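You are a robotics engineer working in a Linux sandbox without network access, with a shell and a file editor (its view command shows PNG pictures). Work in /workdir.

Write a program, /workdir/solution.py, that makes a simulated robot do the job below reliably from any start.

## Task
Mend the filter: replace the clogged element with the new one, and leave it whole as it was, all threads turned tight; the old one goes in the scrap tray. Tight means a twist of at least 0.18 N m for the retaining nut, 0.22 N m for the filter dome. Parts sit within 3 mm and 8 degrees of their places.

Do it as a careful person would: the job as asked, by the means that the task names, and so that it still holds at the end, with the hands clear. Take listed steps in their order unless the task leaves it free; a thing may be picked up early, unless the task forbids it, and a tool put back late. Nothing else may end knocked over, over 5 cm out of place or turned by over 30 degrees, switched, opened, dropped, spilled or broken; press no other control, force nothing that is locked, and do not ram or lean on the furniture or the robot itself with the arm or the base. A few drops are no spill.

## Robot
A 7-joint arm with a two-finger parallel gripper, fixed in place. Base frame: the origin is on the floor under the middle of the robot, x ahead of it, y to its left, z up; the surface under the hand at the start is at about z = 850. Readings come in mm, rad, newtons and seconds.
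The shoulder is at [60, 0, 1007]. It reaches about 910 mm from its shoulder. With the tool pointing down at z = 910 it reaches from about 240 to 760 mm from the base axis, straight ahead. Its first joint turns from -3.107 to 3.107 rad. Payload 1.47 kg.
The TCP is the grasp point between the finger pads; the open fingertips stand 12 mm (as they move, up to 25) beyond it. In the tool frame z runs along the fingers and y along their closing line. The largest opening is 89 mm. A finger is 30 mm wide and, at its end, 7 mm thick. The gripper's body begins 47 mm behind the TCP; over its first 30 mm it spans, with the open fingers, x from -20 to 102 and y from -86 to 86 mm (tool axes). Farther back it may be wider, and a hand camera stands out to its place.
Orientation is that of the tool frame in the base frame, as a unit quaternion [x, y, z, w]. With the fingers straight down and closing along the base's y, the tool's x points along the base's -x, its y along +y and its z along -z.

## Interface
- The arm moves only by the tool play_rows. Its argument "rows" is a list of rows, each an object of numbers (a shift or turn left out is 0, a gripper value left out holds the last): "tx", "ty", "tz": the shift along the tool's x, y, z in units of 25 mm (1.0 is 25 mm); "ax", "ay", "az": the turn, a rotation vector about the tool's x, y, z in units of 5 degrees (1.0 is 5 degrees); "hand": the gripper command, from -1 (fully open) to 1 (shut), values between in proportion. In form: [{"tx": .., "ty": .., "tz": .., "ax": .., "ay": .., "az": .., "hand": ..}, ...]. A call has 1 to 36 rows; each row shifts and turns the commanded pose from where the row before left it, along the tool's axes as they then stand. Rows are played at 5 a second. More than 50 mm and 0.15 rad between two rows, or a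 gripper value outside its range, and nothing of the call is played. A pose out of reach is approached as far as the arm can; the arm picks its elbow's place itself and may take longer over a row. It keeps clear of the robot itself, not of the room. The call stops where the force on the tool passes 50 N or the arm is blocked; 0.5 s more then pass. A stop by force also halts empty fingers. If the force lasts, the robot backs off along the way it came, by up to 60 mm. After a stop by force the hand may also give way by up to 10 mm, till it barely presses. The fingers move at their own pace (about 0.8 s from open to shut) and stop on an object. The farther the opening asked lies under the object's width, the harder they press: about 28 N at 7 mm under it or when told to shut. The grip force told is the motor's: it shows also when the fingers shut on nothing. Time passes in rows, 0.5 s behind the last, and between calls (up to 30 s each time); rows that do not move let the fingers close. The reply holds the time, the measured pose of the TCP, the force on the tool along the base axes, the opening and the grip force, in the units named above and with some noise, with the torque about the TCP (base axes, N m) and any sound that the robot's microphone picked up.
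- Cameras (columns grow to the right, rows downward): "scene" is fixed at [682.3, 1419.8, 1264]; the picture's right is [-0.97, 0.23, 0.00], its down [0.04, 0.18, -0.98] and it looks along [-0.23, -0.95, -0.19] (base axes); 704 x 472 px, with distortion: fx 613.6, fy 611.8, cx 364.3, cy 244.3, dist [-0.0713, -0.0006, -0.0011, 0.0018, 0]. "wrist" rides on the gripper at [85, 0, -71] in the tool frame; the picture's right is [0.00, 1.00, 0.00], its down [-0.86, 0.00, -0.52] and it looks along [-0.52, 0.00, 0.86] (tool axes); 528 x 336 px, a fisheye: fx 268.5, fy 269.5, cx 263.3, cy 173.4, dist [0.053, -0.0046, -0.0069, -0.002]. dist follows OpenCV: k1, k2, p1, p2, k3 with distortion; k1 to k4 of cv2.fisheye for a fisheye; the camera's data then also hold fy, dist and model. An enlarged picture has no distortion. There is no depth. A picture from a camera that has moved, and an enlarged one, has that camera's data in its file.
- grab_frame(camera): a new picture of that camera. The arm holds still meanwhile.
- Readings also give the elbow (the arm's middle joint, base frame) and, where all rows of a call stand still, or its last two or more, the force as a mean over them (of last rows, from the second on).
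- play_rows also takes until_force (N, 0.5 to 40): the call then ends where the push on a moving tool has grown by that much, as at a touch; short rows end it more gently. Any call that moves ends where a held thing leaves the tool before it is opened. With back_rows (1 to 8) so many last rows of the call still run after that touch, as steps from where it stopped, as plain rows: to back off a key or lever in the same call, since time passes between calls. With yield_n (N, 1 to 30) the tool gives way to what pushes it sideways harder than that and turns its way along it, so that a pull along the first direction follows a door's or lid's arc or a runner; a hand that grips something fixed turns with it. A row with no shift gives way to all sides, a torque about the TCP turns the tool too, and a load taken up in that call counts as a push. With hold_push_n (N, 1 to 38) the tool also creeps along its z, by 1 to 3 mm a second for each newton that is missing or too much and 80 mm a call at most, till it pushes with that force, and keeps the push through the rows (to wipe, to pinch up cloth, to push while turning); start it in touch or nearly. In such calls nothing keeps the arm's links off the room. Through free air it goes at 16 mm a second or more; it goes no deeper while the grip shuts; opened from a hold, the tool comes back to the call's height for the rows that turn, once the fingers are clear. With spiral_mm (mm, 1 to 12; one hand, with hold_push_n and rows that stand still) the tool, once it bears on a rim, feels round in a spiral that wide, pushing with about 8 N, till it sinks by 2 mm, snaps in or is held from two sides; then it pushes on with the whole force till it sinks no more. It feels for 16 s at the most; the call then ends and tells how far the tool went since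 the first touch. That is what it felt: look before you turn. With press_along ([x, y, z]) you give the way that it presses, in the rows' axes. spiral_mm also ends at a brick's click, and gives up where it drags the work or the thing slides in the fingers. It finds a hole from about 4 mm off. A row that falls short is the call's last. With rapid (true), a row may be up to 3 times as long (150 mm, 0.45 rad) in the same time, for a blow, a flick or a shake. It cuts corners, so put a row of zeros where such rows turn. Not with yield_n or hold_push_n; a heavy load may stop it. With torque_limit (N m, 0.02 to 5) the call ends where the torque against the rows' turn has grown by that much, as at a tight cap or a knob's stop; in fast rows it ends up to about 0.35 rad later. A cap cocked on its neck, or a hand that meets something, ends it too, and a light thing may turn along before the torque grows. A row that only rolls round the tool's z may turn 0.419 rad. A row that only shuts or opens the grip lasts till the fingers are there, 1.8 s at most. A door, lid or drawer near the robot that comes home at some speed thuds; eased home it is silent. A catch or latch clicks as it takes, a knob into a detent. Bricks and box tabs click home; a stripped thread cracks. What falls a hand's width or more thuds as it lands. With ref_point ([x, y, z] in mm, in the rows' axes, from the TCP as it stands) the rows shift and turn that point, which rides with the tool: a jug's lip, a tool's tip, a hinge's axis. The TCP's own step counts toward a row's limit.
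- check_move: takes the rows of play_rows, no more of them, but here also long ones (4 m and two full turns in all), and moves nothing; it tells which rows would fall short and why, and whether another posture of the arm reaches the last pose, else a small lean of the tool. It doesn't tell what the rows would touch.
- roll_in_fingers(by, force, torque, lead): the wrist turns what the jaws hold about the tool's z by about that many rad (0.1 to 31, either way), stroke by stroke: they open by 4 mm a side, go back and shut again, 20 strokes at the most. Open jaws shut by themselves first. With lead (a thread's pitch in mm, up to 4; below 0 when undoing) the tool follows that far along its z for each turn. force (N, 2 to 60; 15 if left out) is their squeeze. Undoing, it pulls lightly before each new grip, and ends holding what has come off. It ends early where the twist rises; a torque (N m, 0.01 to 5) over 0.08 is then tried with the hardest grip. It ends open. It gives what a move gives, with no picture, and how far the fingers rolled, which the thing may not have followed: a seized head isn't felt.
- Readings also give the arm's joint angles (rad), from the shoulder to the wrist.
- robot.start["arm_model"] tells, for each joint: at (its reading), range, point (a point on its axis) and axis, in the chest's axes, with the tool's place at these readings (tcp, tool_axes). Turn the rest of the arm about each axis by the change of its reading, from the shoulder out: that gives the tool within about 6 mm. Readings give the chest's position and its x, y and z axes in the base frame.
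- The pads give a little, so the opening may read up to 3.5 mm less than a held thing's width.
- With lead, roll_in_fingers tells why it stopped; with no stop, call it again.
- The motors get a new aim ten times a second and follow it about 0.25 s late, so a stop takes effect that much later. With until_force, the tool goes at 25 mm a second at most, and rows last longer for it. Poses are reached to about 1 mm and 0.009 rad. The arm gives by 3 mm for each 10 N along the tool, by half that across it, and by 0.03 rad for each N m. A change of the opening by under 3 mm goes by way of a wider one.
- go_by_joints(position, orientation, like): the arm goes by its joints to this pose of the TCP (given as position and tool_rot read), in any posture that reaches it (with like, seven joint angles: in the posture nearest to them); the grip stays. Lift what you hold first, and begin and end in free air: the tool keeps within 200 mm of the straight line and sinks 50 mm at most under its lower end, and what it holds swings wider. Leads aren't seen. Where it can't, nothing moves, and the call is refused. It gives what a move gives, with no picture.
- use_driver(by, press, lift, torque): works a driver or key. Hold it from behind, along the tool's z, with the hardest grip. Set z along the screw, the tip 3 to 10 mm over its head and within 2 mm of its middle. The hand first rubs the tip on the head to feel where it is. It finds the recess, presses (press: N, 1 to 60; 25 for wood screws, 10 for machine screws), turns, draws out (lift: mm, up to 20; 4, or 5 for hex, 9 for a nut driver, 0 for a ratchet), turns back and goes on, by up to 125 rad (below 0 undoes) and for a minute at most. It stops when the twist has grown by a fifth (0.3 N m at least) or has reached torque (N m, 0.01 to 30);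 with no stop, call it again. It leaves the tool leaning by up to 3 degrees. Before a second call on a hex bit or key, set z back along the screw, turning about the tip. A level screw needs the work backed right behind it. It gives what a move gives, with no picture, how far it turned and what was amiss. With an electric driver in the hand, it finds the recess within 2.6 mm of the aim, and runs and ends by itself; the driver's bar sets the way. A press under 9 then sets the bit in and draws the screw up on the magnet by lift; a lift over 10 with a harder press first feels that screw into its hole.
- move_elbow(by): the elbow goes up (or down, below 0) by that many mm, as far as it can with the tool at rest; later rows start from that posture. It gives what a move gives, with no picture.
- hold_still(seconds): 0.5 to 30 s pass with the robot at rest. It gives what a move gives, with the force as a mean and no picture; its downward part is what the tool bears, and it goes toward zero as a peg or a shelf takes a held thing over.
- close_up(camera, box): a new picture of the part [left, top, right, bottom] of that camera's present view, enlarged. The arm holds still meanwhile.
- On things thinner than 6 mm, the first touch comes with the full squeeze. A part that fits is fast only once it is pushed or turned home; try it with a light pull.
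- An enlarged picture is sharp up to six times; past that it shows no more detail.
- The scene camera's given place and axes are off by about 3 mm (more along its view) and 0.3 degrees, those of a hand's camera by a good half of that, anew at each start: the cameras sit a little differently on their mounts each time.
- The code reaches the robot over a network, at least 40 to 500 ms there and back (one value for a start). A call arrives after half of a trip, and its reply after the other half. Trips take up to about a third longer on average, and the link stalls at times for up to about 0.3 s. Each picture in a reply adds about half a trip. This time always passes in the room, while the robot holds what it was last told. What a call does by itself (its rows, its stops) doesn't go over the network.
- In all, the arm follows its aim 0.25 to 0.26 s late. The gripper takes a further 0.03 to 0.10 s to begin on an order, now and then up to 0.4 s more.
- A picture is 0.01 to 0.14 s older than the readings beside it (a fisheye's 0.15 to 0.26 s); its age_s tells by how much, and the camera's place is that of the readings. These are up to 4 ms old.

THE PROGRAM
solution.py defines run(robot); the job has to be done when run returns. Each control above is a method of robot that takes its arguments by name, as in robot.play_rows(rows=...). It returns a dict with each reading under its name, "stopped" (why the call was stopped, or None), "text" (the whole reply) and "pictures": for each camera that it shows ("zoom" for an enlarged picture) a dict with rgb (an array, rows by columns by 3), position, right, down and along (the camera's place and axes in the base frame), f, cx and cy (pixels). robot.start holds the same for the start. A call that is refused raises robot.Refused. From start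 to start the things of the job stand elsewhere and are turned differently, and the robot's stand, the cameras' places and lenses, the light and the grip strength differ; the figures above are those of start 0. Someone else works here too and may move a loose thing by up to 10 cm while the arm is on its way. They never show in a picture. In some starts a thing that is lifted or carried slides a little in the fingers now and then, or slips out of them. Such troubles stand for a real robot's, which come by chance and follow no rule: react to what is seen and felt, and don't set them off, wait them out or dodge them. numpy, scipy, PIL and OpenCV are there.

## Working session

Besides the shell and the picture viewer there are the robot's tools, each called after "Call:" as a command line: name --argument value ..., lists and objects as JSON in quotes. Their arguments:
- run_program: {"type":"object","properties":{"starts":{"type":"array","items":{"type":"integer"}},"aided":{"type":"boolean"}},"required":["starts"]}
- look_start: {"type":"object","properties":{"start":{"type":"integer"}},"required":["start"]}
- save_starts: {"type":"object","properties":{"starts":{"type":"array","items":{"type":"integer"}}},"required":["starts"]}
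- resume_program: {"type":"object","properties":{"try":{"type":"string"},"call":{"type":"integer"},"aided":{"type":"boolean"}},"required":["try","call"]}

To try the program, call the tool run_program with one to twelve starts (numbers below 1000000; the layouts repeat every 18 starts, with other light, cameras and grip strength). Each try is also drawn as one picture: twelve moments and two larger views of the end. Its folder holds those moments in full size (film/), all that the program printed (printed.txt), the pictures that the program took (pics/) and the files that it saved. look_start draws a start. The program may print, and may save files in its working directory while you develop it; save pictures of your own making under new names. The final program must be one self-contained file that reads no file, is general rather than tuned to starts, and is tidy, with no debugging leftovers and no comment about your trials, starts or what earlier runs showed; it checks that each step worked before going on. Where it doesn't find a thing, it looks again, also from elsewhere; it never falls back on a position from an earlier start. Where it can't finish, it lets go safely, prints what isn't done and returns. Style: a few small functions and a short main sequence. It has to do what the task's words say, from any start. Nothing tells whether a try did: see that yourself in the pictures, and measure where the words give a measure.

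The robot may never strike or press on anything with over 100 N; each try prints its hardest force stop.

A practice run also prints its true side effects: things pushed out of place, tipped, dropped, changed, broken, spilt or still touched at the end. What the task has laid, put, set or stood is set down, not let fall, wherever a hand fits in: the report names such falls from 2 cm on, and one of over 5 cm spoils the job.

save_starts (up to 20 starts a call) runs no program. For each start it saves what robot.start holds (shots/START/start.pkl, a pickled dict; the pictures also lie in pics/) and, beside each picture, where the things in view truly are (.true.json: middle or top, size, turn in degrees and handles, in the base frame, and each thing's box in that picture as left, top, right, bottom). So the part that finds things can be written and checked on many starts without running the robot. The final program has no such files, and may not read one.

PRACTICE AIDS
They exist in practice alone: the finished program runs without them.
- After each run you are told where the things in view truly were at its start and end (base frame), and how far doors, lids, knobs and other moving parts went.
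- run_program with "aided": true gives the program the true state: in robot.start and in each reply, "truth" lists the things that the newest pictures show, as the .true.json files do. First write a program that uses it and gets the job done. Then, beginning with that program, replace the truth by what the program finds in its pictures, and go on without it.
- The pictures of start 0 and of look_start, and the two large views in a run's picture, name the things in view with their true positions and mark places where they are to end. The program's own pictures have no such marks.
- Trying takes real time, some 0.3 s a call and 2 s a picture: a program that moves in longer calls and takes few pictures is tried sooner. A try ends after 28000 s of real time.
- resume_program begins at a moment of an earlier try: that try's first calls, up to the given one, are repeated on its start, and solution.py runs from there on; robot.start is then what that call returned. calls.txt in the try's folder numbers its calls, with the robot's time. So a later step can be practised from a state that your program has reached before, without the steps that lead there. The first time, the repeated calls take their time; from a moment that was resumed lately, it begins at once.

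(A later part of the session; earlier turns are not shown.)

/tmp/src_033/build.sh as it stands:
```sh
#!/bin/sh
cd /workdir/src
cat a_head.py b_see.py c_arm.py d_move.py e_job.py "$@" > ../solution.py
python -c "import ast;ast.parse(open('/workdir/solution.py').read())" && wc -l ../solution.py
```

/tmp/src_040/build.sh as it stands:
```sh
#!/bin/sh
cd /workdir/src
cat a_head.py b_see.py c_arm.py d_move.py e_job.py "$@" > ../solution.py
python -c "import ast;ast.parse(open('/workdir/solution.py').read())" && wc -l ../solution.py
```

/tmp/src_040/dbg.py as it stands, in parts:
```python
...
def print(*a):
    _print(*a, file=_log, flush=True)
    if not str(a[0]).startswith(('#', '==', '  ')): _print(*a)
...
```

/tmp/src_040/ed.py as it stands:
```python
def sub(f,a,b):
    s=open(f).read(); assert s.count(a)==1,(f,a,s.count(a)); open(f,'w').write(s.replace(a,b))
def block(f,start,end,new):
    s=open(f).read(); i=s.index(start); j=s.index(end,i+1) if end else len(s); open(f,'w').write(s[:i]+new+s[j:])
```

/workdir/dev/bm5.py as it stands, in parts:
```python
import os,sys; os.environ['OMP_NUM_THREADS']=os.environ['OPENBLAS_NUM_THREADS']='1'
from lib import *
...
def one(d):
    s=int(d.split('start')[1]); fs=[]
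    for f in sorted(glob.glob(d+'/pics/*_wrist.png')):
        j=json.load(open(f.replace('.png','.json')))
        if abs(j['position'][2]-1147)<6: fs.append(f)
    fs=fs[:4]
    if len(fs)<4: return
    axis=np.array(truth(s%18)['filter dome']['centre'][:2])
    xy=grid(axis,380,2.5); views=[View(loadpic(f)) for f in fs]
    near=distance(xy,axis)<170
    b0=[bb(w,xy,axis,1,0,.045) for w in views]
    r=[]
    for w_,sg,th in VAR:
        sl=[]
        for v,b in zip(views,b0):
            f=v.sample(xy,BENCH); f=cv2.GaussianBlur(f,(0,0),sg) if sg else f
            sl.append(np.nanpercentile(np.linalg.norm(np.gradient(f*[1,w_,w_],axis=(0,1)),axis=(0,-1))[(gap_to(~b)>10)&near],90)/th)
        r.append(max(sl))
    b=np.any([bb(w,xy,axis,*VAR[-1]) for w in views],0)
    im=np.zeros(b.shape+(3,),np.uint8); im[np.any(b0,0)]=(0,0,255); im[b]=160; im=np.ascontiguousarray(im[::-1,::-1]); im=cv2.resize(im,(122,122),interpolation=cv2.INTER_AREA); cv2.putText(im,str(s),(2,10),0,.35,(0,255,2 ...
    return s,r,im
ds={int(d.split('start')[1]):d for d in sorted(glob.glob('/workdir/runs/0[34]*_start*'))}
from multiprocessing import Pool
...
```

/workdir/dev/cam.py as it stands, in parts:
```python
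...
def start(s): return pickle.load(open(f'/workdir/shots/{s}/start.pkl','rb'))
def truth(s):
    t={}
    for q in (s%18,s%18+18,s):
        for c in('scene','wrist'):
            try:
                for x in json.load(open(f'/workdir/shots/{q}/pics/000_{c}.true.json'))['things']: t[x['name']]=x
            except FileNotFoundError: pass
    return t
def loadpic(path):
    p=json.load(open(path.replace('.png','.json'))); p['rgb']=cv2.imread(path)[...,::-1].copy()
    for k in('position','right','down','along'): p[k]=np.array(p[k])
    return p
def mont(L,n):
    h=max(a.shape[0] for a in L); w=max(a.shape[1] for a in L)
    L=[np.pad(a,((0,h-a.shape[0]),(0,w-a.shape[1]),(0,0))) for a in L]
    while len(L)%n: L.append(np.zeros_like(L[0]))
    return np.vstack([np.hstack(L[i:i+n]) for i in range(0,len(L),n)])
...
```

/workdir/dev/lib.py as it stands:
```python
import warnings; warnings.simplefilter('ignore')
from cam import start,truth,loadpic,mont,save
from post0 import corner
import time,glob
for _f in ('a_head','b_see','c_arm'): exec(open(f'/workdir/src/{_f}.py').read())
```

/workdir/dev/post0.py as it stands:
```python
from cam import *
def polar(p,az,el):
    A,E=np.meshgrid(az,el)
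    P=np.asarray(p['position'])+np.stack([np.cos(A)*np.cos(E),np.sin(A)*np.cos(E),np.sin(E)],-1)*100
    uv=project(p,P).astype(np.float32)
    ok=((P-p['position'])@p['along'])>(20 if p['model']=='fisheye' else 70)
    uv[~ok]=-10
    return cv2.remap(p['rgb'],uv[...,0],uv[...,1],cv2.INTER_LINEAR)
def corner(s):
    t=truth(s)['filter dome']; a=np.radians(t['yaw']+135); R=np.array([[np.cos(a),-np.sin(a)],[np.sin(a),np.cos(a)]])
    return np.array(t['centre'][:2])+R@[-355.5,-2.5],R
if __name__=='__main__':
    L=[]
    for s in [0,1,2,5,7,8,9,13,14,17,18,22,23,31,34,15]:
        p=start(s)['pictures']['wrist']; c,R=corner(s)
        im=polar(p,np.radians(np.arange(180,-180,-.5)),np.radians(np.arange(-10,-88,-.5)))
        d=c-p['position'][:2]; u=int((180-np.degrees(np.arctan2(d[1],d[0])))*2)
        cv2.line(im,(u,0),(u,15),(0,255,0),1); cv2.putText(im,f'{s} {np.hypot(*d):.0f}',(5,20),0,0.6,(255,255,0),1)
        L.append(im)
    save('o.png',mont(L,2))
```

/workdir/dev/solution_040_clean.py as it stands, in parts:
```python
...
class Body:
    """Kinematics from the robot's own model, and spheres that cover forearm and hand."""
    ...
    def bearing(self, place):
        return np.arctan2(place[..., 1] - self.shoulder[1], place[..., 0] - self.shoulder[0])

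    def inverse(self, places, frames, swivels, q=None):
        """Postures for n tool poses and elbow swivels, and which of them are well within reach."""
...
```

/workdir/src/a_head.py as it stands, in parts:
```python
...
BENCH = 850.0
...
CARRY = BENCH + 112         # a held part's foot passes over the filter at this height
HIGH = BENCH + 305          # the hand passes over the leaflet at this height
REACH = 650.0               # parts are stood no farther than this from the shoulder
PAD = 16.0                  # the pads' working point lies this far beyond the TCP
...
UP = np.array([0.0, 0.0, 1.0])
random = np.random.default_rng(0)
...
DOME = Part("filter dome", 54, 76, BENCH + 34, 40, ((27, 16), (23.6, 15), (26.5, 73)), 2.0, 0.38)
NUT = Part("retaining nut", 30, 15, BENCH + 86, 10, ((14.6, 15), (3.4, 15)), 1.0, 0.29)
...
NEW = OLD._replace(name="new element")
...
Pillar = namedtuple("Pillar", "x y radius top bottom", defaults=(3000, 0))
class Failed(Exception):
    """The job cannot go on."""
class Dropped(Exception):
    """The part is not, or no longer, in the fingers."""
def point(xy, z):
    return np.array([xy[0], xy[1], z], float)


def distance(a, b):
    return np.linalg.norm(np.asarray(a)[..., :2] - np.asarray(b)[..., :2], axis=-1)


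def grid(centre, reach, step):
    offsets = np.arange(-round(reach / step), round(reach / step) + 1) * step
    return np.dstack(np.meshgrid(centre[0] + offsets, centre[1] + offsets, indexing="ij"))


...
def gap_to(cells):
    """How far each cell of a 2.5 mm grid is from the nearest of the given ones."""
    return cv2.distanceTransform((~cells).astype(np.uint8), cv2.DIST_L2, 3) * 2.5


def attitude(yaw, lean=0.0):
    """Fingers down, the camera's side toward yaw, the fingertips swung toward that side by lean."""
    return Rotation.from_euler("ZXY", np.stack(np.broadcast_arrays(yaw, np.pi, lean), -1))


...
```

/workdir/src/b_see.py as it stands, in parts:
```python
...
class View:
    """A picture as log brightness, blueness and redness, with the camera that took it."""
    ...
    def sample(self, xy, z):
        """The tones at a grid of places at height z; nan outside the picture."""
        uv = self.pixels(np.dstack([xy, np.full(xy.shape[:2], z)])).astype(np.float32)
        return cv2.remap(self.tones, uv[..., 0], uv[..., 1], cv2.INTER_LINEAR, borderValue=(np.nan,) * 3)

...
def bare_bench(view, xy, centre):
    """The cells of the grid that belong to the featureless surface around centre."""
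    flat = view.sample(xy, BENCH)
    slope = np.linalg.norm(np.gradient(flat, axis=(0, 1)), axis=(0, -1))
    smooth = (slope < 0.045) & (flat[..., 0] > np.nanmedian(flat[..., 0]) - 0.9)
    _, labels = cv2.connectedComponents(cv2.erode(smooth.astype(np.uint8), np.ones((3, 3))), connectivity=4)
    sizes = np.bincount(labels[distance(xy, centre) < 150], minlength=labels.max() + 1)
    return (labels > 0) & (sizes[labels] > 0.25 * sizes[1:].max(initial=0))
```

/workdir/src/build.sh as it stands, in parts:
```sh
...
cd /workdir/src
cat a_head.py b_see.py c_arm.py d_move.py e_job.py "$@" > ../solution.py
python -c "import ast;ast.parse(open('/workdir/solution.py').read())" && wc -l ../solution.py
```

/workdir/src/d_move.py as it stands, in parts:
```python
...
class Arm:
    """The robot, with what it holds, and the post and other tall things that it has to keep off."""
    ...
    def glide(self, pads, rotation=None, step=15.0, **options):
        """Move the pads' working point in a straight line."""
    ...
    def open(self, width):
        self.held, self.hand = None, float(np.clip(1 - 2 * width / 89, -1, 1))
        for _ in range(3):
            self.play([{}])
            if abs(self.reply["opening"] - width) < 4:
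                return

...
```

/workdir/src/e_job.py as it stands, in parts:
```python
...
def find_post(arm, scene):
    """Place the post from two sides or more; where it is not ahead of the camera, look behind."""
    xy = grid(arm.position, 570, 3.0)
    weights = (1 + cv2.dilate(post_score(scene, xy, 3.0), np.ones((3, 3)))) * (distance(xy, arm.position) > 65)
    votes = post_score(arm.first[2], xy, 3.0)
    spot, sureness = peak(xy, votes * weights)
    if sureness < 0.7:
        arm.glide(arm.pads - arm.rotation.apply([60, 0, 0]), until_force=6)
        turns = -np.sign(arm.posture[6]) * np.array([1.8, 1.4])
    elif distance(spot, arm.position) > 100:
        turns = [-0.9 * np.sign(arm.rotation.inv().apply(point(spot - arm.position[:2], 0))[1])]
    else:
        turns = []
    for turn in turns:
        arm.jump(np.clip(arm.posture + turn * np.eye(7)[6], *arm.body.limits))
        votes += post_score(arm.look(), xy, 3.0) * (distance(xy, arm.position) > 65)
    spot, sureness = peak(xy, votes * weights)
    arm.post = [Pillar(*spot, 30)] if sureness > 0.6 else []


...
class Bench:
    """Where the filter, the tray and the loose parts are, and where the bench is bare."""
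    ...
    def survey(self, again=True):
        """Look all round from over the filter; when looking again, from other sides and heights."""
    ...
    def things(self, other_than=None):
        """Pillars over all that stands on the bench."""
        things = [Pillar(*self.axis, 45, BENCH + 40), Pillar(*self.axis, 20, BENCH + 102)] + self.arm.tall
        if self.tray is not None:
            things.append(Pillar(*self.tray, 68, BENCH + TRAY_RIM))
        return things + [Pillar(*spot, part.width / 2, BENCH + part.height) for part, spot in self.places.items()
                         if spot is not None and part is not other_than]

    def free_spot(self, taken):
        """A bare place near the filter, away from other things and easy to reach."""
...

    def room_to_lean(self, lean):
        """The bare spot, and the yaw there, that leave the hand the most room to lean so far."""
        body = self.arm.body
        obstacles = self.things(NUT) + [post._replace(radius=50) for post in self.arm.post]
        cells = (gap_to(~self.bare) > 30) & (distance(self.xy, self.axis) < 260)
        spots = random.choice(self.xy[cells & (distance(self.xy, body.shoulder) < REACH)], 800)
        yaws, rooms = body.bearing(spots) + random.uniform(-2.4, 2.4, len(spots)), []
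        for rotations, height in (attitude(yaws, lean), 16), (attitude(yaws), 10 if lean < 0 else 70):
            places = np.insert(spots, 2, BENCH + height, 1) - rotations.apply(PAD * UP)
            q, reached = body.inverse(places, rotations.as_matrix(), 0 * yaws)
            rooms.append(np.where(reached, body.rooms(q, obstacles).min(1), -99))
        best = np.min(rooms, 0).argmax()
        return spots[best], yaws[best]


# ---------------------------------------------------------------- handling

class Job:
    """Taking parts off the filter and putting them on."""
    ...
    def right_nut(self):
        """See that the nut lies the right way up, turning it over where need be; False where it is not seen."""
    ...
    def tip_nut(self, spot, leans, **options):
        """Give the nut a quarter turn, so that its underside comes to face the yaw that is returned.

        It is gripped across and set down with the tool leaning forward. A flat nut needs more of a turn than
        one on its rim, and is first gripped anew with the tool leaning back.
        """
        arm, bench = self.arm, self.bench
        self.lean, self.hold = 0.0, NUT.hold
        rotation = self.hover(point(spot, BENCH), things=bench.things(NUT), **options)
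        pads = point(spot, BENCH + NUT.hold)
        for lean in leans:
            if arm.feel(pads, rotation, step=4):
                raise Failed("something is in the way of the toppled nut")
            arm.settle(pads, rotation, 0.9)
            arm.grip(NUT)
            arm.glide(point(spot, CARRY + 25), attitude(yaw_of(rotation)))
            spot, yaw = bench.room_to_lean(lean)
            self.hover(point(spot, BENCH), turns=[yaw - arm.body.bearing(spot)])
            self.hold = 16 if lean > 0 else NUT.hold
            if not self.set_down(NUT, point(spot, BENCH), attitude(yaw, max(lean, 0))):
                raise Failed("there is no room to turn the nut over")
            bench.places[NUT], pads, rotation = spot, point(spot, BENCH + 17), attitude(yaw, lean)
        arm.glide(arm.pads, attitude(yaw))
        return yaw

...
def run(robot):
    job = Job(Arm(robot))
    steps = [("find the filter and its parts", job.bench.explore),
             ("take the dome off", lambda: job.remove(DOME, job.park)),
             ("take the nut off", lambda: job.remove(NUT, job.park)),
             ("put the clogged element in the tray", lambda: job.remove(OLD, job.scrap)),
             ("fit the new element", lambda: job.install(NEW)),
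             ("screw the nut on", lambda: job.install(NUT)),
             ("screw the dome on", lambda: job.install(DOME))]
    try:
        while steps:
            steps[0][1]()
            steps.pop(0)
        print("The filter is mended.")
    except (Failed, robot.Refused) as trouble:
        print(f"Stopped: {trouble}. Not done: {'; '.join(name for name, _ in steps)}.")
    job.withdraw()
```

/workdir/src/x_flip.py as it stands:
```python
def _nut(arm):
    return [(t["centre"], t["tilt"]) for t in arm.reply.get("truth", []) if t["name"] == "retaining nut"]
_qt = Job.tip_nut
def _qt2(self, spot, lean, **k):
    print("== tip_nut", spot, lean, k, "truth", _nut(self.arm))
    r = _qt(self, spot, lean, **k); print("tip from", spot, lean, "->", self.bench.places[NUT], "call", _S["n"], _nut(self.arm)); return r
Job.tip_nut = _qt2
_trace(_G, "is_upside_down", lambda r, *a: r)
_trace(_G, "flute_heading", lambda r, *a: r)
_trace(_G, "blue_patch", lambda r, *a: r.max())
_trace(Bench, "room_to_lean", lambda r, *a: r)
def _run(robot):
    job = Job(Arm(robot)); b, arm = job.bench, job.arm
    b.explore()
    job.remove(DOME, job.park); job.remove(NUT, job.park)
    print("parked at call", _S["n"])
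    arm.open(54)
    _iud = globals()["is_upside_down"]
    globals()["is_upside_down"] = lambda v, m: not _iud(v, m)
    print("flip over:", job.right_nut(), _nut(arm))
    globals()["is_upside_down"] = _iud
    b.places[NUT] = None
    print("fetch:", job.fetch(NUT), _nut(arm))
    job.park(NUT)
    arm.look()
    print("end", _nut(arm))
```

View /workdir/dev/o.png

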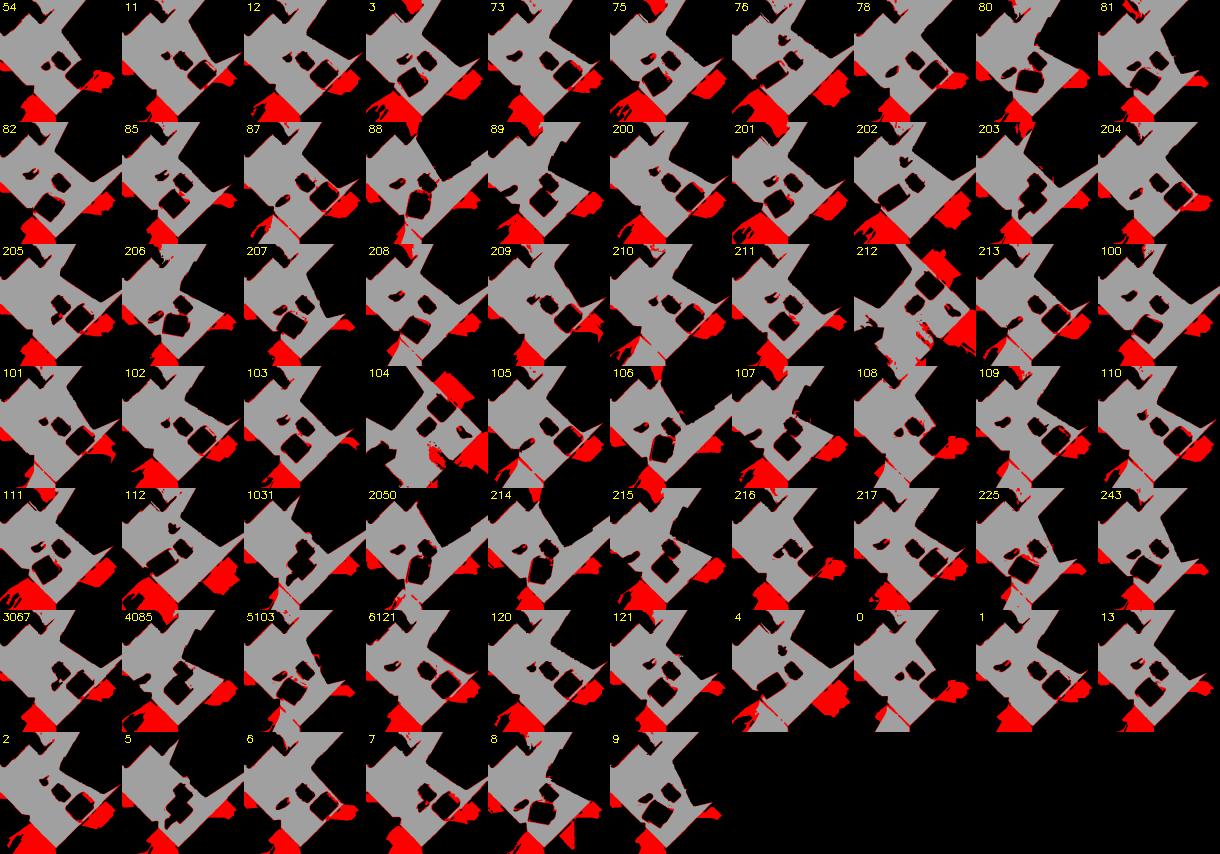

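```bash
cd /workdir/src; cat > /tmp/e.py <<'EOF'
from ed import *
sub('b_see.py', '''    """The cells of the grid that belong to the featureless surface around centre."""
    flat = view.sample(xy, BENCH)
    slope = np.linalg.norm(np.gradient(flat, axis=(0, 1)), axis=(0, -1))
    smooth = (slope < 0.045) & (flat[..., 0] > np.nanmedian(flat[..., 0]) - 0.9)
''', '''    """The cells of the grid that belong to the featureless surface around centre; hue tells it from the floor."""
    flat = cv2.GaussianBlur(view.sample(xy, BENCH), (5, 5), 1) * [1, 4, 4]
    slope = np.linalg.norm(np.gradient(flat, axis=(0, 1)), axis=(0, -1))
    smooth = (slope < 0.038) & (flat[..., 0] > np.nanmedian(flat[..., 0]) - 0.9)
''')
block('e_job.py', '    def room_to_lean(self, lean):', '\n\n# ---------------------------------------------------------------- handling', '''    def room_to_lean(self, lean):
        """The bare spot, and the yaw there, that leave the hand the most room both upright and leaning so far."""
        body = self.arm.body
        obstacles = np.array(self.things(NUT) + [post._replace(radius=50) for post in self.arm.post])
        cells = (gap_to(~self.bare) > 25) & (distance(self.xy, self.axis) < 260)
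        spots = random.choice(self.xy[cells & (distance(self.xy, body.shoulder) < REACH)], 1000)
        yaws, rooms = body.bearing(spots) + random.uniform(-2.4, 2.4, len(spots)), []
        for rotations in attitude(yaws), attitude(yaws, lean):
            places = np.insert(spots, 2, BENCH + 15, 1) - rotations.apply(PAD * UP)
            postures, reached = body.inverse(places, rotations.as_matrix(), 0 * yaws)
            rooms.append(np.where(reached, [body.rooms(q, obstacles).min() for q in postures], -99))
        best = np.min(rooms, 0).argmax()
        return spots[best], yaws[best]
''')
sub('e_job.py', '''                raise Failed("something is in the way of the toppled nut")''', '''                raise Dropped("something is in the way of the toppled nut")''')
sub('e_job.py', '''        arm.glide(arm.pads, attitude(yaw))
        return yaw''', '''        arm.glide(point(spot, CARRY + 25), attitude(yaw))
        return yaw''')
EOF
PYTHONPATH=. python /tmp/e.py; cd ../dev; cat > bm6.py <<'EOF'
import os,sys; os.environ['OMP_NUM_THREADS']=os.environ['OPENBLAS_NUM_THREADS']='1'
from lib import *
for _f in ('d_move','e_job'): exec(open(f'/workdir/src/{_f}.py').read())
import json,pickle
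np.set_printoptions(precision=2,suppress=True,linewidth=200)
def one(d):
    s=int(d.split('start')[1]); fs=[]
    for f in sorted(glob.glob(d+'/pics/*_wrist.png')):
        j=json.load(open(f.replace('.png','.json')))
        if abs(j['position'][2]-1147)<6: fs.append(f)
    fs=fs[:4]
    if len(fs)<4: return
    lay=s%18
    class R: start=start(lay)
    a=Arm(R); b=Bench(a); a.post=[Pillar(*corner(lay)[0],30)]
    b.axis=np.array(truth(lay)['filter dome']['centre'][:2]); b.xy=grid(b.axis,380,2.5)
    views=[View(loadpic(f)) for f in fs]; it=iter(views)
    a.rise=a.go=lambda *x:None; a.look=lambda:next(it); a.ways=lambda *x,**k:[(0,0)]
    S=[]; pk=peak
    def peak2(xy,sc): r=pk(xy,sc); S.append(r[1]); return r
    globals()['peak']=peak2; b.survey(False); globals()['peak']=pk
    t=truth(lay).get('new element'); err=None if t is None or b.places[NEW] is None else distance(b.places[NEW],t['centre'])
    b.places[DOME]=b.free_spot([]); b.places[NUT]=b.free_spot([])
    im=np.zeros(b.bare.shape+(3,),np.uint8); im[b.bare]=160
    P=lambda p:(int((p[1]-b.xy[0,0,1])/2.5),int((p[0]-b.xy[0,0,0])/2.5))
    cv2.circle(im,P(b.places[DOME]),11,(0,255,255),-1); cv2.circle(im,P(b.places[NUT]),6,(255,0,0),-1); cv2.circle(im,P(b.places[NEW]),6,(255,255,255),-1); cv2.circle(im,P(a.post[0]),9,(0,0,255),-1); cv2.circle(im,P((60,0)),260,(0,255,0),1)
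    im=cv2.resize(np.ascontiguousarray(im[::-1,::-1]),(203,203),interpolation=cv2.INTER_AREA); cv2.putText(im,str(s),(2,10),0,.35,(0,255,255))
    pickle.dump(dict(axis=b.axis, xy=b.xy, tray=b.tray, bare=b.bare, covered=b.covered, new=b.places[NEW], tall=[tuple(p) for p in a.tall], post=[tuple(p) for p in a.post]), open(f'/tmp/state{lay}.pkl','wb'))
    return s,S[0],err,im
ds={int(d.split('start')[1]):d for d in sorted(glob.glob('/workdir/runs/0[34]*_start*'))}
from multiprocessing import Pool
with Pool(2) as p: R=[x for x in p.map(one,list(ds.values()),1) if x]
print(sorted([(round(float(r[1]),2),r[0]) for r in R])[:6], sorted([(round(float(r[2]),1),r[0]) for r in R if r[2] is not None])[-5:])
L={r[0]%18:r[3] for r in R}
cv2.imwrite('o.png',mont([L[k] for k in sorted(L)],6))
EOF
python bm6.py
```

```text
[(1.0, 215), (1.04, 107), (1.06, 4085), (1.13, 6121), (1.17, 89), (1.29, 209)] [(4.0, 209), (5.1, 201), (5.4, 89), (5.4, 215), (8.7, 107)]
```

View /workdir/dev/o.png

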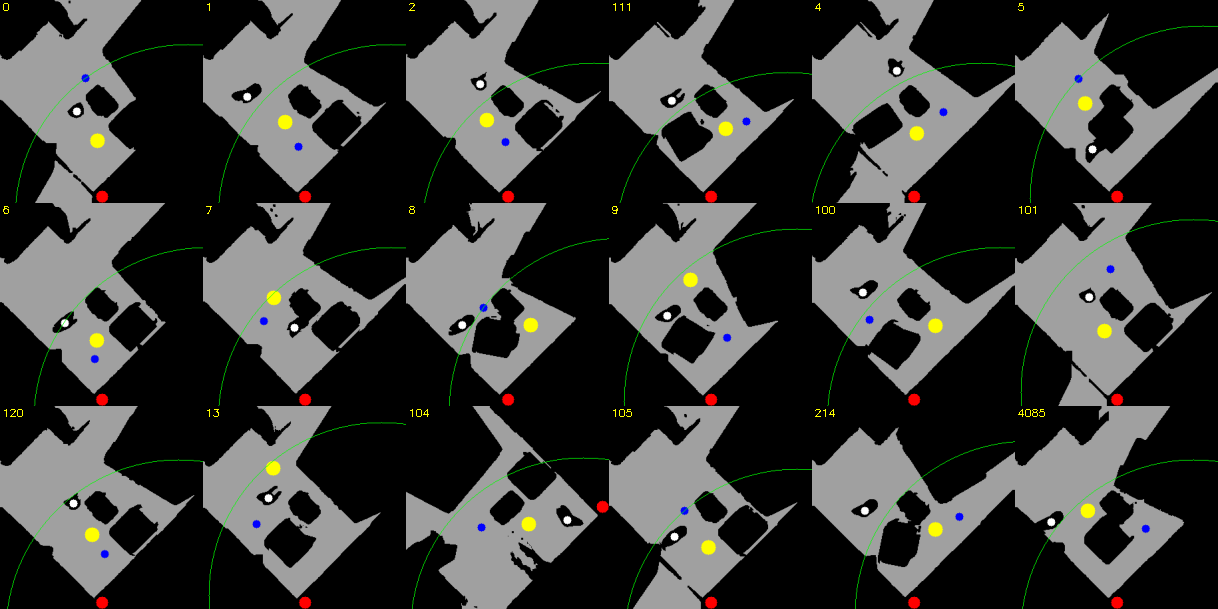

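```bash
cd /workdir/dev; cat > rr.py <<'EOF'
from lib import *
b=Body(start(0))
r=np.arange(640,720,2.)
for z in (860,890,972,990,1005):
  o=[]
  for turn in (0,1.5):
    R=attitude(0.8+turn+0*r); P=np.c_[60+r*np.cos(.8),r*np.sin(.8),z+0*r]
    q,ok=b.inverse(P-R.apply(PAD*UP),R.as_matrix(),0*r); o.append(r[ok].max())
  print(z,o)
EOF
python rr.py
```

```text
860 [np.float64(714.0), np.float64(714.0)]
890 [np.float64(708.0), np.float64(708.0)]
972 [np.float64(682.0), np.float64(682.0)]
990 [np.float64(676.0), np.float64(676.0)]
1005 [np.float64(670.0), np.float64(670.0)]
```

```bash
cd /workdir/src; sed -i 's/^REACH = 650.0 /REACH = 666.0 /' a_head.py; cd ../dev; sed -i 's/P((60,0)),260/P((60,0)),266/' bm6.py; python bm6.py; cat > lean.py <<'EOF'
import os,sys,pickle; os.environ['OMP_NUM_THREADS']=os.environ['OPENBLAS_NUM_THREADS']='1'
from lib import *
for _f in ('d_move','e_job'): exec(open(f'/workdir/src/{_f}.py').read())
np.set_printoptions(precision=2,suppress=True,linewidth=200)
LEAF={0:(622,150,-143),1:(642,142,-122),2:(723,155,-119),3:(741,140,-131),4:(753,88,-127),5:(574,227,-134),6:(608,182,-138),7:(681,149,-124),8:(572,268,-117),9:(524,160,-155),12:(703,97,-121),13:(512,141,-135)}
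def leaf(s):
    x,y,a=LEAF[s]; a=np.radians(a); u=np.array([np.cos(a),np.sin(a)]); v=np.array([-u[1],u[0]])
    return [Pillar(*(np.array([x,y])+i*u+j*v),6,BENCH+min(265,10+(j+96)*265/130)) for i in np.linspace(-145,145,25) for j in np.linspace(-91,91,16)]
def one(s):
    class R: start=start(s)
    job=Job(Arm(R)); a,b=job.arm,job.bench; st=pickle.load(open(f'/tmp/state{s}.pkl','rb'))
    for k in 'axis xy tray bare covered'.split(): setattr(b,k,st[k])
    b.places[NEW]=st['new']; a.tall=[Pillar(*p) for p in st['tall']]; a.post=[Pillar(*p) for p in st['post']]
    b.places[DOME]=b.free_spot([])
    L=leaf(s) if s in LEAF else []; o=[]
    for lean in (-.5,.85,.85):
        t0=time.time(); spot,yaw=b.room_to_lean(lean); dt=time.time()-t0
        R_=attitude(np.array([yaw]*2),np.array([0,lean])); q,ok=a.body.inverse(point(spot,BENCH+16)-R_.apply(PAD*UP),R_.as_matrix(),np.zeros(2))
        o.append('%s t%.1f low %.0f leaf %.0f post %.0f q5 %.1f'%(spot.round(),yaw-a.body.bearing(spot),a.body.rooms(q,[p for p in b.things() if p not in a.tall]).min(),a.body.rooms(q,L).min(),a.body.rooms(q,a.post).min(),q[1,5]))
    return '%d %s %.1fs'%(s,' | '.join(o),dt)
from multiprocessing import Pool
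with Pool(os.cpu_count()) as p: print('\n'.join(x for x in p.map(one,range(18),1) if x))
EOF
python lean.py
```

```text
[(1.0, 215), (1.04, 107), (1.06, 4085), (1.13, 6121), (1.17, 89), (1.29, 209)] [(4.0, 209), (5.1, 201), (5.4, 89), (5.4, 215), (8.7, 107)]
0 [432. 525.] t-1.6 low 31 leaf 180 post 46 q5 1.3 | [438. 542.] t0.3 low 13 leaf 221 post 35 q5 0.2 | [452. 535.] t-0.5 low 26 leaf 250 post 40 q5 0.4 3.7s
1 [538. 450.] t-1.8 low 21 leaf 34 post 101 q5 1.1 | [422. 515.] t-0.5 low 11 leaf 233 post 26 q5 0.4 | [295. 348.] t1.8 low 9 leaf 146 post 33 q5 1.4 3.2s
2 [348. 312.] t-0.7 low 17 leaf 184 post 33 q5 1.4 | [381. 348.] t1.9 low 2 leaf 134 post 33 q5 1.5 | [374. 332.] t2.2 low 8 leaf 141 post 24 q5 1.7 2.9s
3 [401. 278.] t-0.6 low 3 leaf 147 post 30 q5 1.4 | [606. 198.] t0.4 low 6 leaf -7 post 131 q5 0.3 | [538.  92.] t-1.1 low 1 leaf 4 post 81 q5 1.0 3.3s
4 [504. 122.] t0.0 low 35 leaf 36 post 119 q5 1.5 | [524.  70.] t-1.5 low 19 leaf 40 post 68 q5 1.3 | [541.  80.] t-1.4 low 18 leaf 23 post 67 q5 1.2 2.9s
5 [546. 445.] t1.3 low 27 leaf 43 post 105 q5 1.6 | [399. 550.] t-0.6 low 12 leaf 195 post 60 q5 0.5 | [376. 552.] t-0.3 low 13 leaf 207 post 77 q5 0.2 3.3s
6 [368. 544.] t-1.5 low 12 leaf 199 post 49 q5 1.3 | [310. 341.] t1.8 low -6 leaf 72 post 36 q5 1.4 | [248. 398.] t1.3 low -5 leaf 142 post 17 q5 1.1 3.1s
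7 [300. 295.] t0.3 low 26 leaf 239 post 41 q5 1.4 | [420. 485.] t0.0 low 17 leaf 242 post 53 q5 -0.4 | [435. 505.] t-0.4 low 18 leaf 247 post 50 q5 0.3 4.2s
8 [292. 358.] t1.0 low 12 leaf 151 post 40 q5 1.3 | [240. 406.] t1.2 low 1 leaf 108 post 23 q5 1.1 | [235. 458.] t1.1 low -0 leaf 138 post 35 q5 0.9 4.1s
9 [302. 252.] t1.7 low 26 leaf 53 post 64 q5 1.0 | [216. 305.] t1.3 low 17 leaf 26 post 39 q5 1.1 | [449. 535.] t1.6 low 15 leaf 48 post 100 q5 1.6 3.5s
10 [432. 528.] t-1.7 low 27 leaf 445 post 46 q5 1.1 | [450. 465.] t1.7 low 10 leaf 445 post 70 q5 1.5 | [432. 478.] t1.6 low 6 leaf 445 post 60 q5 1.5 4.0s
11 [556. 335.] t1.4 low 60 leaf 445 post 142 q5 1.3 | [474. 512.] t1.5 low 45 leaf 445 post 118 q5 1.4 | [482. 515.] t1.6 low 54 leaf 445 post 121 q5 1.5 3.1s
12 [508. 438.] t-1.5 low 17 leaf 109 post 50 q5 1.3 | [510. 488.] t-0.4 low 25 leaf 224 post 34 q5 0.3 | [508. 468.] t-0.3 low 12 leaf 210 post 41 q5 0.2 3.4s
13 [412. 548.] t-1.4 low 37 leaf 151 post 93 q5 1.4 | [406. 540.] t-0.5 low 26 leaf 205 post 93 q5 0.4 | [424. 545.] t-0.6 low 31 leaf 201 post 82 q5 0.5 4.1s
14 [288. 350.] t-0.7 low 88 leaf 445 post 287 q5 1.4 | [346. 368.] t-1.1 low 68 leaf 445 post 311 q5 0.9 | [318. 368.] t-0.9 low 93 leaf 445 post 319 q5 0.8 3.4s
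15 [464. 382.] t0.2 low 7 leaf 445 post 41 q5 1.8 | [498. 495.] t-0.3 low 4 leaf 445 post 25 q5 0.2 | [506. 485.] t-0.3 low 6 leaf 445 post 32 q5 0.2 4.3s
16 [410. 266.] t-1.3 low 24 leaf 445 post 238 q5 1.1 | [480. 188.] t-1.5 low 16 leaf 445 post 191 q5 1.3 | [475. 198.] t-1.3 low 11 leaf 445 post 184 q5 1.1 3.5s
17 [418. 162.] t-0.1 low 17 leaf 445 post 138 q5 1.4 | [440. 160.] t-1.2 low 8 leaf 445 post 38 q5 1.1 | [368. 220.] t1.9 low 9 leaf 445 post 67 q5 1.5 3.0s
```

View /workdir/dev/o.png

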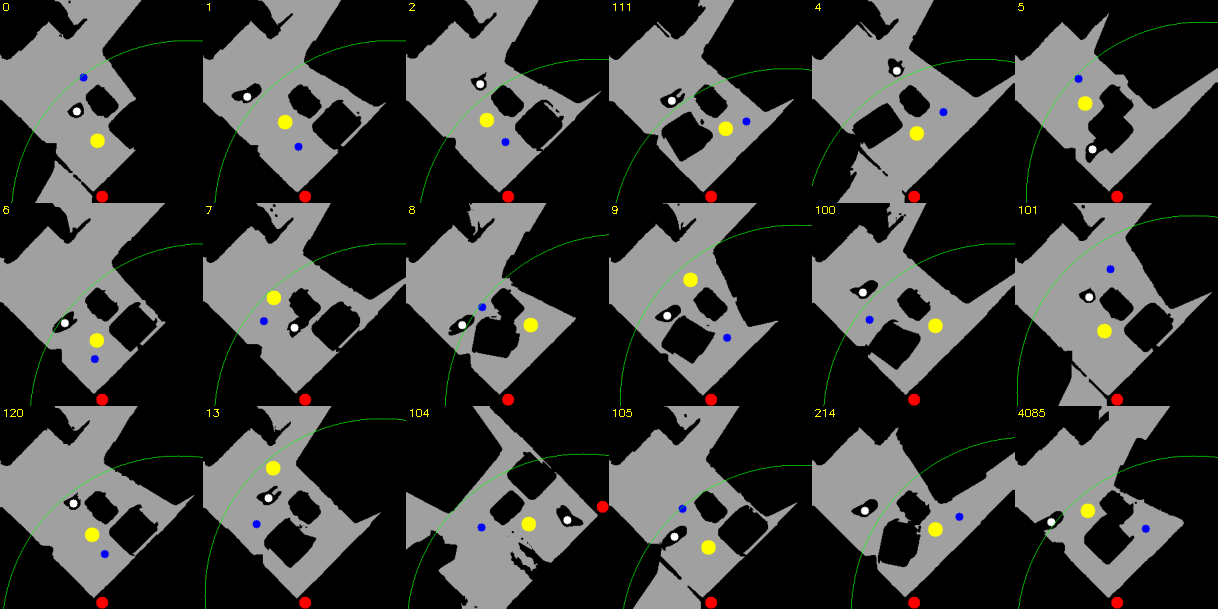

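```bash
cd /workdir/src; cat > /tmp/e.py <<'EOF'
from ed import *
block('x_flip.py', 'def _run(robot):', None, '''_install = Job.install
def _inst(self, part):
    if part is NUT:
        _iud = globals()["is_upside_down"]
        globals()["is_upside_down"] = lambda v, m: not _iud(v, m)
        try: print("flip over:", self.right_nut(), _nut(self.arm))
        except Dropped as e: print("harness:", e); self.arm.open(54)
        globals()["is_upside_down"] = _iud
        self.bench.places[NUT] = None
    _install(self, part)
Job.install = _inst
''')
EOF
PYTHONPATH=. python /tmp/e.py; ./build.sh dbg.py x_flip.py; awk 'length>120{print FILENAME": "FNR}' [a-e]_*.py
```

```text
1143 ../solution.py
```

Call:
run_program --starts '[243,4,120,5,6,8,3,2]' --aided true

```text
start 243: the program ran to its end; ended at 935 s after 384 calls; force stops 0; side effects: none; picture: runs/047_start243/film.png
truly, at the start (base frame, mm): new element middle [383.0, 485.0, 870.0], turned 68.0 degrees; retaining nut middle [424.0, 325.0, 943.0], turned -135.0 degrees; filter dome middle [424.0, 325.0, 922.0], turned -135.0 degrees; clogged element middle [424.0, 325.0, 916.0], turned -135.0 degrees; vac scrap top [302.0, 409.0, 854.0], turned 147.0 degrees; scrap tray middle [302.0, 409.0, 864.0], turned 147.0 degrees
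truly, at the end (base frame, mm): new element middle [424.0, 326.0, 916.0], turned 53.0 degrees; retaining nut middle [424.0, 325.0, 943.0], turned 119.0 degrees; filter dome middle [424.0, 325.0, 922.0], turned -137.0 degrees; clogged element middle [303.0, 410.0, 874.0], turned -118.0 degrees; vac scrap top [302.0, 409.0, 854.0], turned 147.0 degrees; leaflet middle [524.0, 161.0, 983.0], turned -155.0 degrees; scrap tray middle [302.0, 409.0, 864.0], turned 147.0 degrees
tip from [301.81 263.27] [-0.5, 0.85] -> [409.11 537.67] call 198 [([415.0, 546.0, 865.0], 90)]
tip from [415.11 544.67] [0.85] -> [424.11 535.17] call 213 [([435.0, 530.0, 857.0], 180)]
flip over: True [([435.0, 530.0, 857.0], 180)]
tip from [435.51 529.97] [-0.5, 0.85] -> [244.11 290.17] call 250 [([236.0, 284.0, 865.0], 90)]
tip from [236.11 283.17] [0.85] -> [289.11 222.67] call 265 [([286.0, 240.0, 857.0], 0)]
The filter is mended.

start 4: the program ran to its end; ended at 835 s after 397 calls; force stops 0; side effects: none; picture: runs/047_start4/film.png
truly, at the start (base frame, mm): new element middle [683.0, 319.0, 870.0], turned -7.0 degrees; retaining nut middle [566.0, 255.0, 943.0], turned -135.0 degrees; filter dome middle [566.0, 255.0, 922.0], turned -135.0 degrees; clogged element middle [566.0, 255.0, 916.0], turned -135.0 degrees; vac scrap top [480.0, 381.0, 854.0], turned 34.0 degrees; leaflet middle [753.0, 88.0, 983.0], turned -127.0 degrees; scrap tray middle [480.0, 381.0, 864.0], turned 34.0 degrees
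truly, at the end (base frame, mm): new element middle [566.0, 255.0, 916.0], turned 60.0 degrees; retaining nut middle [566.0, 255.0, 943.0], turned 133.0 degrees; filter dome middle [566.0, 255.0, 922.0], turned 155.0 degrees; clogged element middle [480.0, 383.0, 874.0], turned -97.0 degrees; vac scrap top [480.0, 381.0, 854.0], turned 34.0 degrees; scrap tray middle [480.0, 381.0, 864.0], turned 34.0 degrees; leaflet middle [753.0, 88.0, 983.0], turned -127.0 degrees
tip from [525.64 142.09] [-0.5, 0.85] -> [462.74 126.69] call 218 [([458.0, 130.0, 865.0], 90)]
tip from [458.74 128.69] [0.85] -> [545.24  51.69] call 233 [([542.0, 60.0, 857.0], 180)]
flip over: True [([542.0, 60.0, 857.0], 180)]
tip from [541.64  60.29] [-0.5, 0.85] -> [610.24 181.69] call 269 [([607.0, 189.0, 866.0], 90)]
tip from [606.24 186.69] [0.85] -> [565.24 134.19] call 284 [([547.0, 133.0, 857.0], 0)]
The filter is mended.

start 120: the program ran to its end; ended at 706 s after 391 calls; force stops 0; side effects: none; picture: runs/047_start120/film.png
truly, at the start (base frame, mm): new element middle [545.0, 394.0, 870.0], turned 75.0 degrees; retaining nut middle [530.0, 290.0, 943.0], turned -135.0 degrees; filter dome middle [530.0, 290.0, 922.0], turned -135.0 degrees; clogged element middle [530.0, 290.0, 916.0], turned -135.0 degrees; vac scrap top [449.0, 180.0, 854.0], turned -135.0 degrees
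truly, at the end (base frame, mm): new element middle [531.0, 290.0, 916.0], turned 74.0 degrees; retaining nut middle [530.0, 290.0, 943.0], turned 12.0 degrees; filter dome middle [530.0, 290.0, 922.0], turned 111.0 degrees; clogged element middle [453.0, 182.0, 874.0], turned -142.0 degrees; vac scrap top [449.0, 180.0, 854.0], turned -135.0 degrees; scrap tray middle [449.0, 180.0, 864.0], turned -135.0 degrees; leaflet middle [703.0, 97.0, 983.0], turned -121.0 degrees
harness: something is in the way of the toppled nut
The filter is mended.

start 5: the program ran to its end; ended at 908 s after 393 calls; force stops 0; side effects: none; picture: runs/047_start5/film.png
truly, at the start (base frame, mm): new element middle [244.0, 415.0, 870.0], turned 132.0 degrees; retaining nut middle [424.0, 325.0, 943.0], turned -135.0 degrees; filter dome middle [424.0, 325.0, 922.0], turned -135.0 degrees; clogged element middle [424.0, 325.0, 916.0], turned -135.0 degrees; vac scrap top [327.0, 350.0, 854.0], turned 135.0 degrees; leaflet middle [574.0, 227.0, 983.0], turned -134.0 degrees
truly, at the end (base frame, mm): new element middle [424.0, 326.0, 916.0], turned 105.0 degrees; retaining nut middle [424.0, 325.0, 943.0], turned -156.0 degrees; filter dome middle [244.0, 422.0, 888.0], turned 12.0 degrees; clogged element middle [328.0, 352.0, 874.0], turned -125.0 degrees; vac scrap top [327.0, 350.0, 854.0], turned 135.0 degrees; scrap tray middle [327.0, 350.0, 864.0], turned 135.0 degrees; leaflet middle [574.0, 227.0, 983.0], turned -134.0 degrees
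tip from [509.34 462.84] [-0.5, 0.85] -> [374.14 558.34] call 205 [([384.0, 559.0, 865.0], 90)]
tip from [383.14 558.34] [0.85] -> [341.64 188.34] call 221 [([338.0, 199.0, 857.0], 180)]
flip over: True [([338.0, 199.0, 857.0], 180)]
tip from [337.74 200.04] [-0.5, 0.85] -> [394.14 568.34] call 258 [([397.0, 572.0, 865.0], 90)]
tip from [396.14 572.34] [0.85] -> [379.14 555.84] call 273 [([370.0, 546.0, 857.0], 0)]
Stopped: there is no place for the filter dome. Not done: screw the dome on.

start 6: the program ran to its end; ended at 765 s after 371 calls; force stops 0; side effects: none; picture: runs/047_start6/film.png
truly, at the start (base frame, mm): new element middle [425.0, 534.0, 870.0], turned 106.0 degrees; retaining nut middle [495.0, 396.0, 943.0], turned -135.0 degrees; filter dome middle [495.0, 396.0, 922.0], turned -135.0 degrees; clogged element middle [495.0, 396.0, 916.0], turned -135.0 degrees; vac scrap top [414.0, 286.0, 854.0], turned -135.0 degrees; scrap tray middle [414.0, 286.0, 864.0], turned -135.0 degrees; leaflet middle [608.0, 182.0, 983.0], turned -138.0 degrees
truly, at the end (base frame, mm): new element middle [495.0, 396.0, 916.0], turned 93.0 degrees; retaining nut middle [495.0, 396.0, 943.0], turned 121.0 degrees; filter dome middle [495.0, 396.0, 922.0], turned 150.0 degrees; clogged element middle [415.0, 289.0, 874.0], turned -138.0 degrees; vac scrap top [414.0, 286.0, 854.0], turned -135.0 degrees; scrap tray middle [414.0, 286.0, 864.0], turned -135.0 degrees; leaflet middle [608.0, 182.0, 983.0], turned -138.0 degrees
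harness: the retaining nut slipped out
tip from [345.8  526.11] [-0.5, 0.85] -> [444.3  543.71] call 239 [([449.0, 544.0, 866.0], 90)]
tip from [447.3  542.71] [0.85] -> [409.3  558.71] call 254 [([400.0, 555.0, 857.0], 0)]
The filter is mended.

start 8: the program ran to its end; ended at 930 s after 425 calls; force stops 0; side effects: none; picture: runs/047_start8/film.png
truly, at the start (base frame, mm): new element middle [383.0, 603.0, 870.0], turned -138.0 degrees; retaining nut middle [460.0, 431.0, 943.0], turned -135.0 degrees; filter dome middle [460.0, 431.0, 922.0], turned -135.0 degrees; clogged element middle [460.0, 431.0, 916.0], turned -135.0 degrees; vac scrap top [342.0, 477.0, 854.0], turned 170.0 degrees; scrap tray middle [342.0, 477.0, 864.0], turned 170.0 degrees
truly, at the end (base frame, mm): new element middle [460.0, 431.0, 916.0], turned -152.0 degrees; retaining nut middle [460.0, 431.0, 943.0], turned -128.0 degrees; filter dome middle [460.0, 431.0, 922.0], turned -157.0 degrees; clogged element middle [344.0, 480.0, 874.0], turned -122.0 degrees; vac scrap top [342.0, 477.0, 854.0], turned 170.0 degrees; leaflet middle [572.0, 268.0, 983.0], turned -117.0 degrees; scrap tray middle [342.0, 477.0, 864.0], turned 170.0 degrees
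tip from [450.28 524.89] [-0.5, 0.85] -> [219.28 444.29] call 217 [([210.0, 441.0, 865.0], 90)]
tip from [209.28 441.29] [0.85] -> [216.78 441.79] call 235 [([223.0, 435.0, 857.0], 180)]
flip over: True [([223.0, 435.0, 857.0], 180)]
tip from [222.28 435.19] [-0.5, 0.85] -> [364.28 586.79] call 276 [([362.0, 590.0, 866.0], 90)]
tip from [362.28 589.79] [0.85] -> [474.28 516.79] call 291 [([459.0, 523.0, 857.0], 0)]
The filter is mended.

start 3: the program ran to its end; ended at 508 s after 233 calls; force stops 0; side effects: none; picture: runs/047_start3/film.png
truly, at the start (base frame, mm): new element middle [602.0, 435.0, 870.0], turned 121.0 degrees; retaining nut middle [601.0, 290.0, 943.0], turned -135.0 degrees; filter dome middle [601.0, 290.0, 922.0], turned -135.0 degrees; clogged element middle [601.0, 290.0, 916.0], turned -135.0 degrees; vac scrap top [477.0, 380.0, 854.0], turned 122.0 degrees; leaflet middle [741.0, 140.0, 983.0], turned -131.0 degrees; scrap tray middle [477.0, 380.0, 864.0], turned 122.0 degrees
truly, at the end (base frame, mm): new element middle [601.0, 291.0, 916.0], turned 133.0 degrees; retaining nut middle [608.0, 196.0, 857.0], turned 101.0 degrees; filter dome middle [493.0, 231.0, 888.0], turned 64.0 degrees; clogged element middle [478.0, 380.0, 874.0], turned -99.0 degrees; vac scrap top [477.0, 380.0, 854.0], turned 122.0 degrees; leaflet middle [747.0, 137.0, 983.0], turned -130.0 degrees; scrap tray middle [477.0, 380.0, 864.0], turned 122.0 degrees
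tip from [524.35 141.58] [-0.5, 0.85] -> [600.85 187.18] call 213 [([611.0, 183.0, 865.0], 90)]
tip from [609.85 181.18] [0.85] -> [615.85 207.18] call 229 [([608.0, 196.0, 857.0], 180)]
flip over: True [([608.0, 196.0, 857.0], 180)]
Stopped: no posture reaches [ 601.  290. 1114.]. Not done: screw the nut on; screw the dome on.

start 2: the program ran to its end; ended at 419 s after 199 calls; force stops 0; side effects: none; picture: runs/047_start2/film.png
truly, at the start (base frame, mm): new element middle [629.0, 427.0, 870.0], turned 125.0 degrees; retaining nut middle [566.0, 325.0, 943.0], turned -135.0 degrees; filter dome middle [566.0, 325.0, 922.0], turned -135.0 degrees; clogged element middle [566.0, 325.0, 916.0], turned -135.0 degrees; vac scrap top [484.0, 216.0, 854.0], turned -135.0 degrees; scrap tray middle [484.0, 216.0, 864.0], turned -135.0 degrees
truly, at the end (base frame, mm): new element middle [566.0, 326.0, 916.0], turned 121.0 degrees; retaining nut middle [381.0, 260.0, 857.0], turned -139.0 degrees; filter dome middle [493.0, 398.0, 888.0], turned 51.0 degrees; clogged element middle [486.0, 217.0, 874.0], turned -114.0 degrees; vac scrap top [484.0, 216.0, 854.0], turned -135.0 degrees; scrap tray middle [484.0, 216.0, 864.0], turned -135.0 degrees; leaflet middle [723.0, 155.0, 983.0], turned -119.0 degrees
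Stopped: stopped in row 28: the arm was blocked (forearm on something outside); the commanded pose is now the measured one. Not done: screw the nut on; screw the dome on.
```

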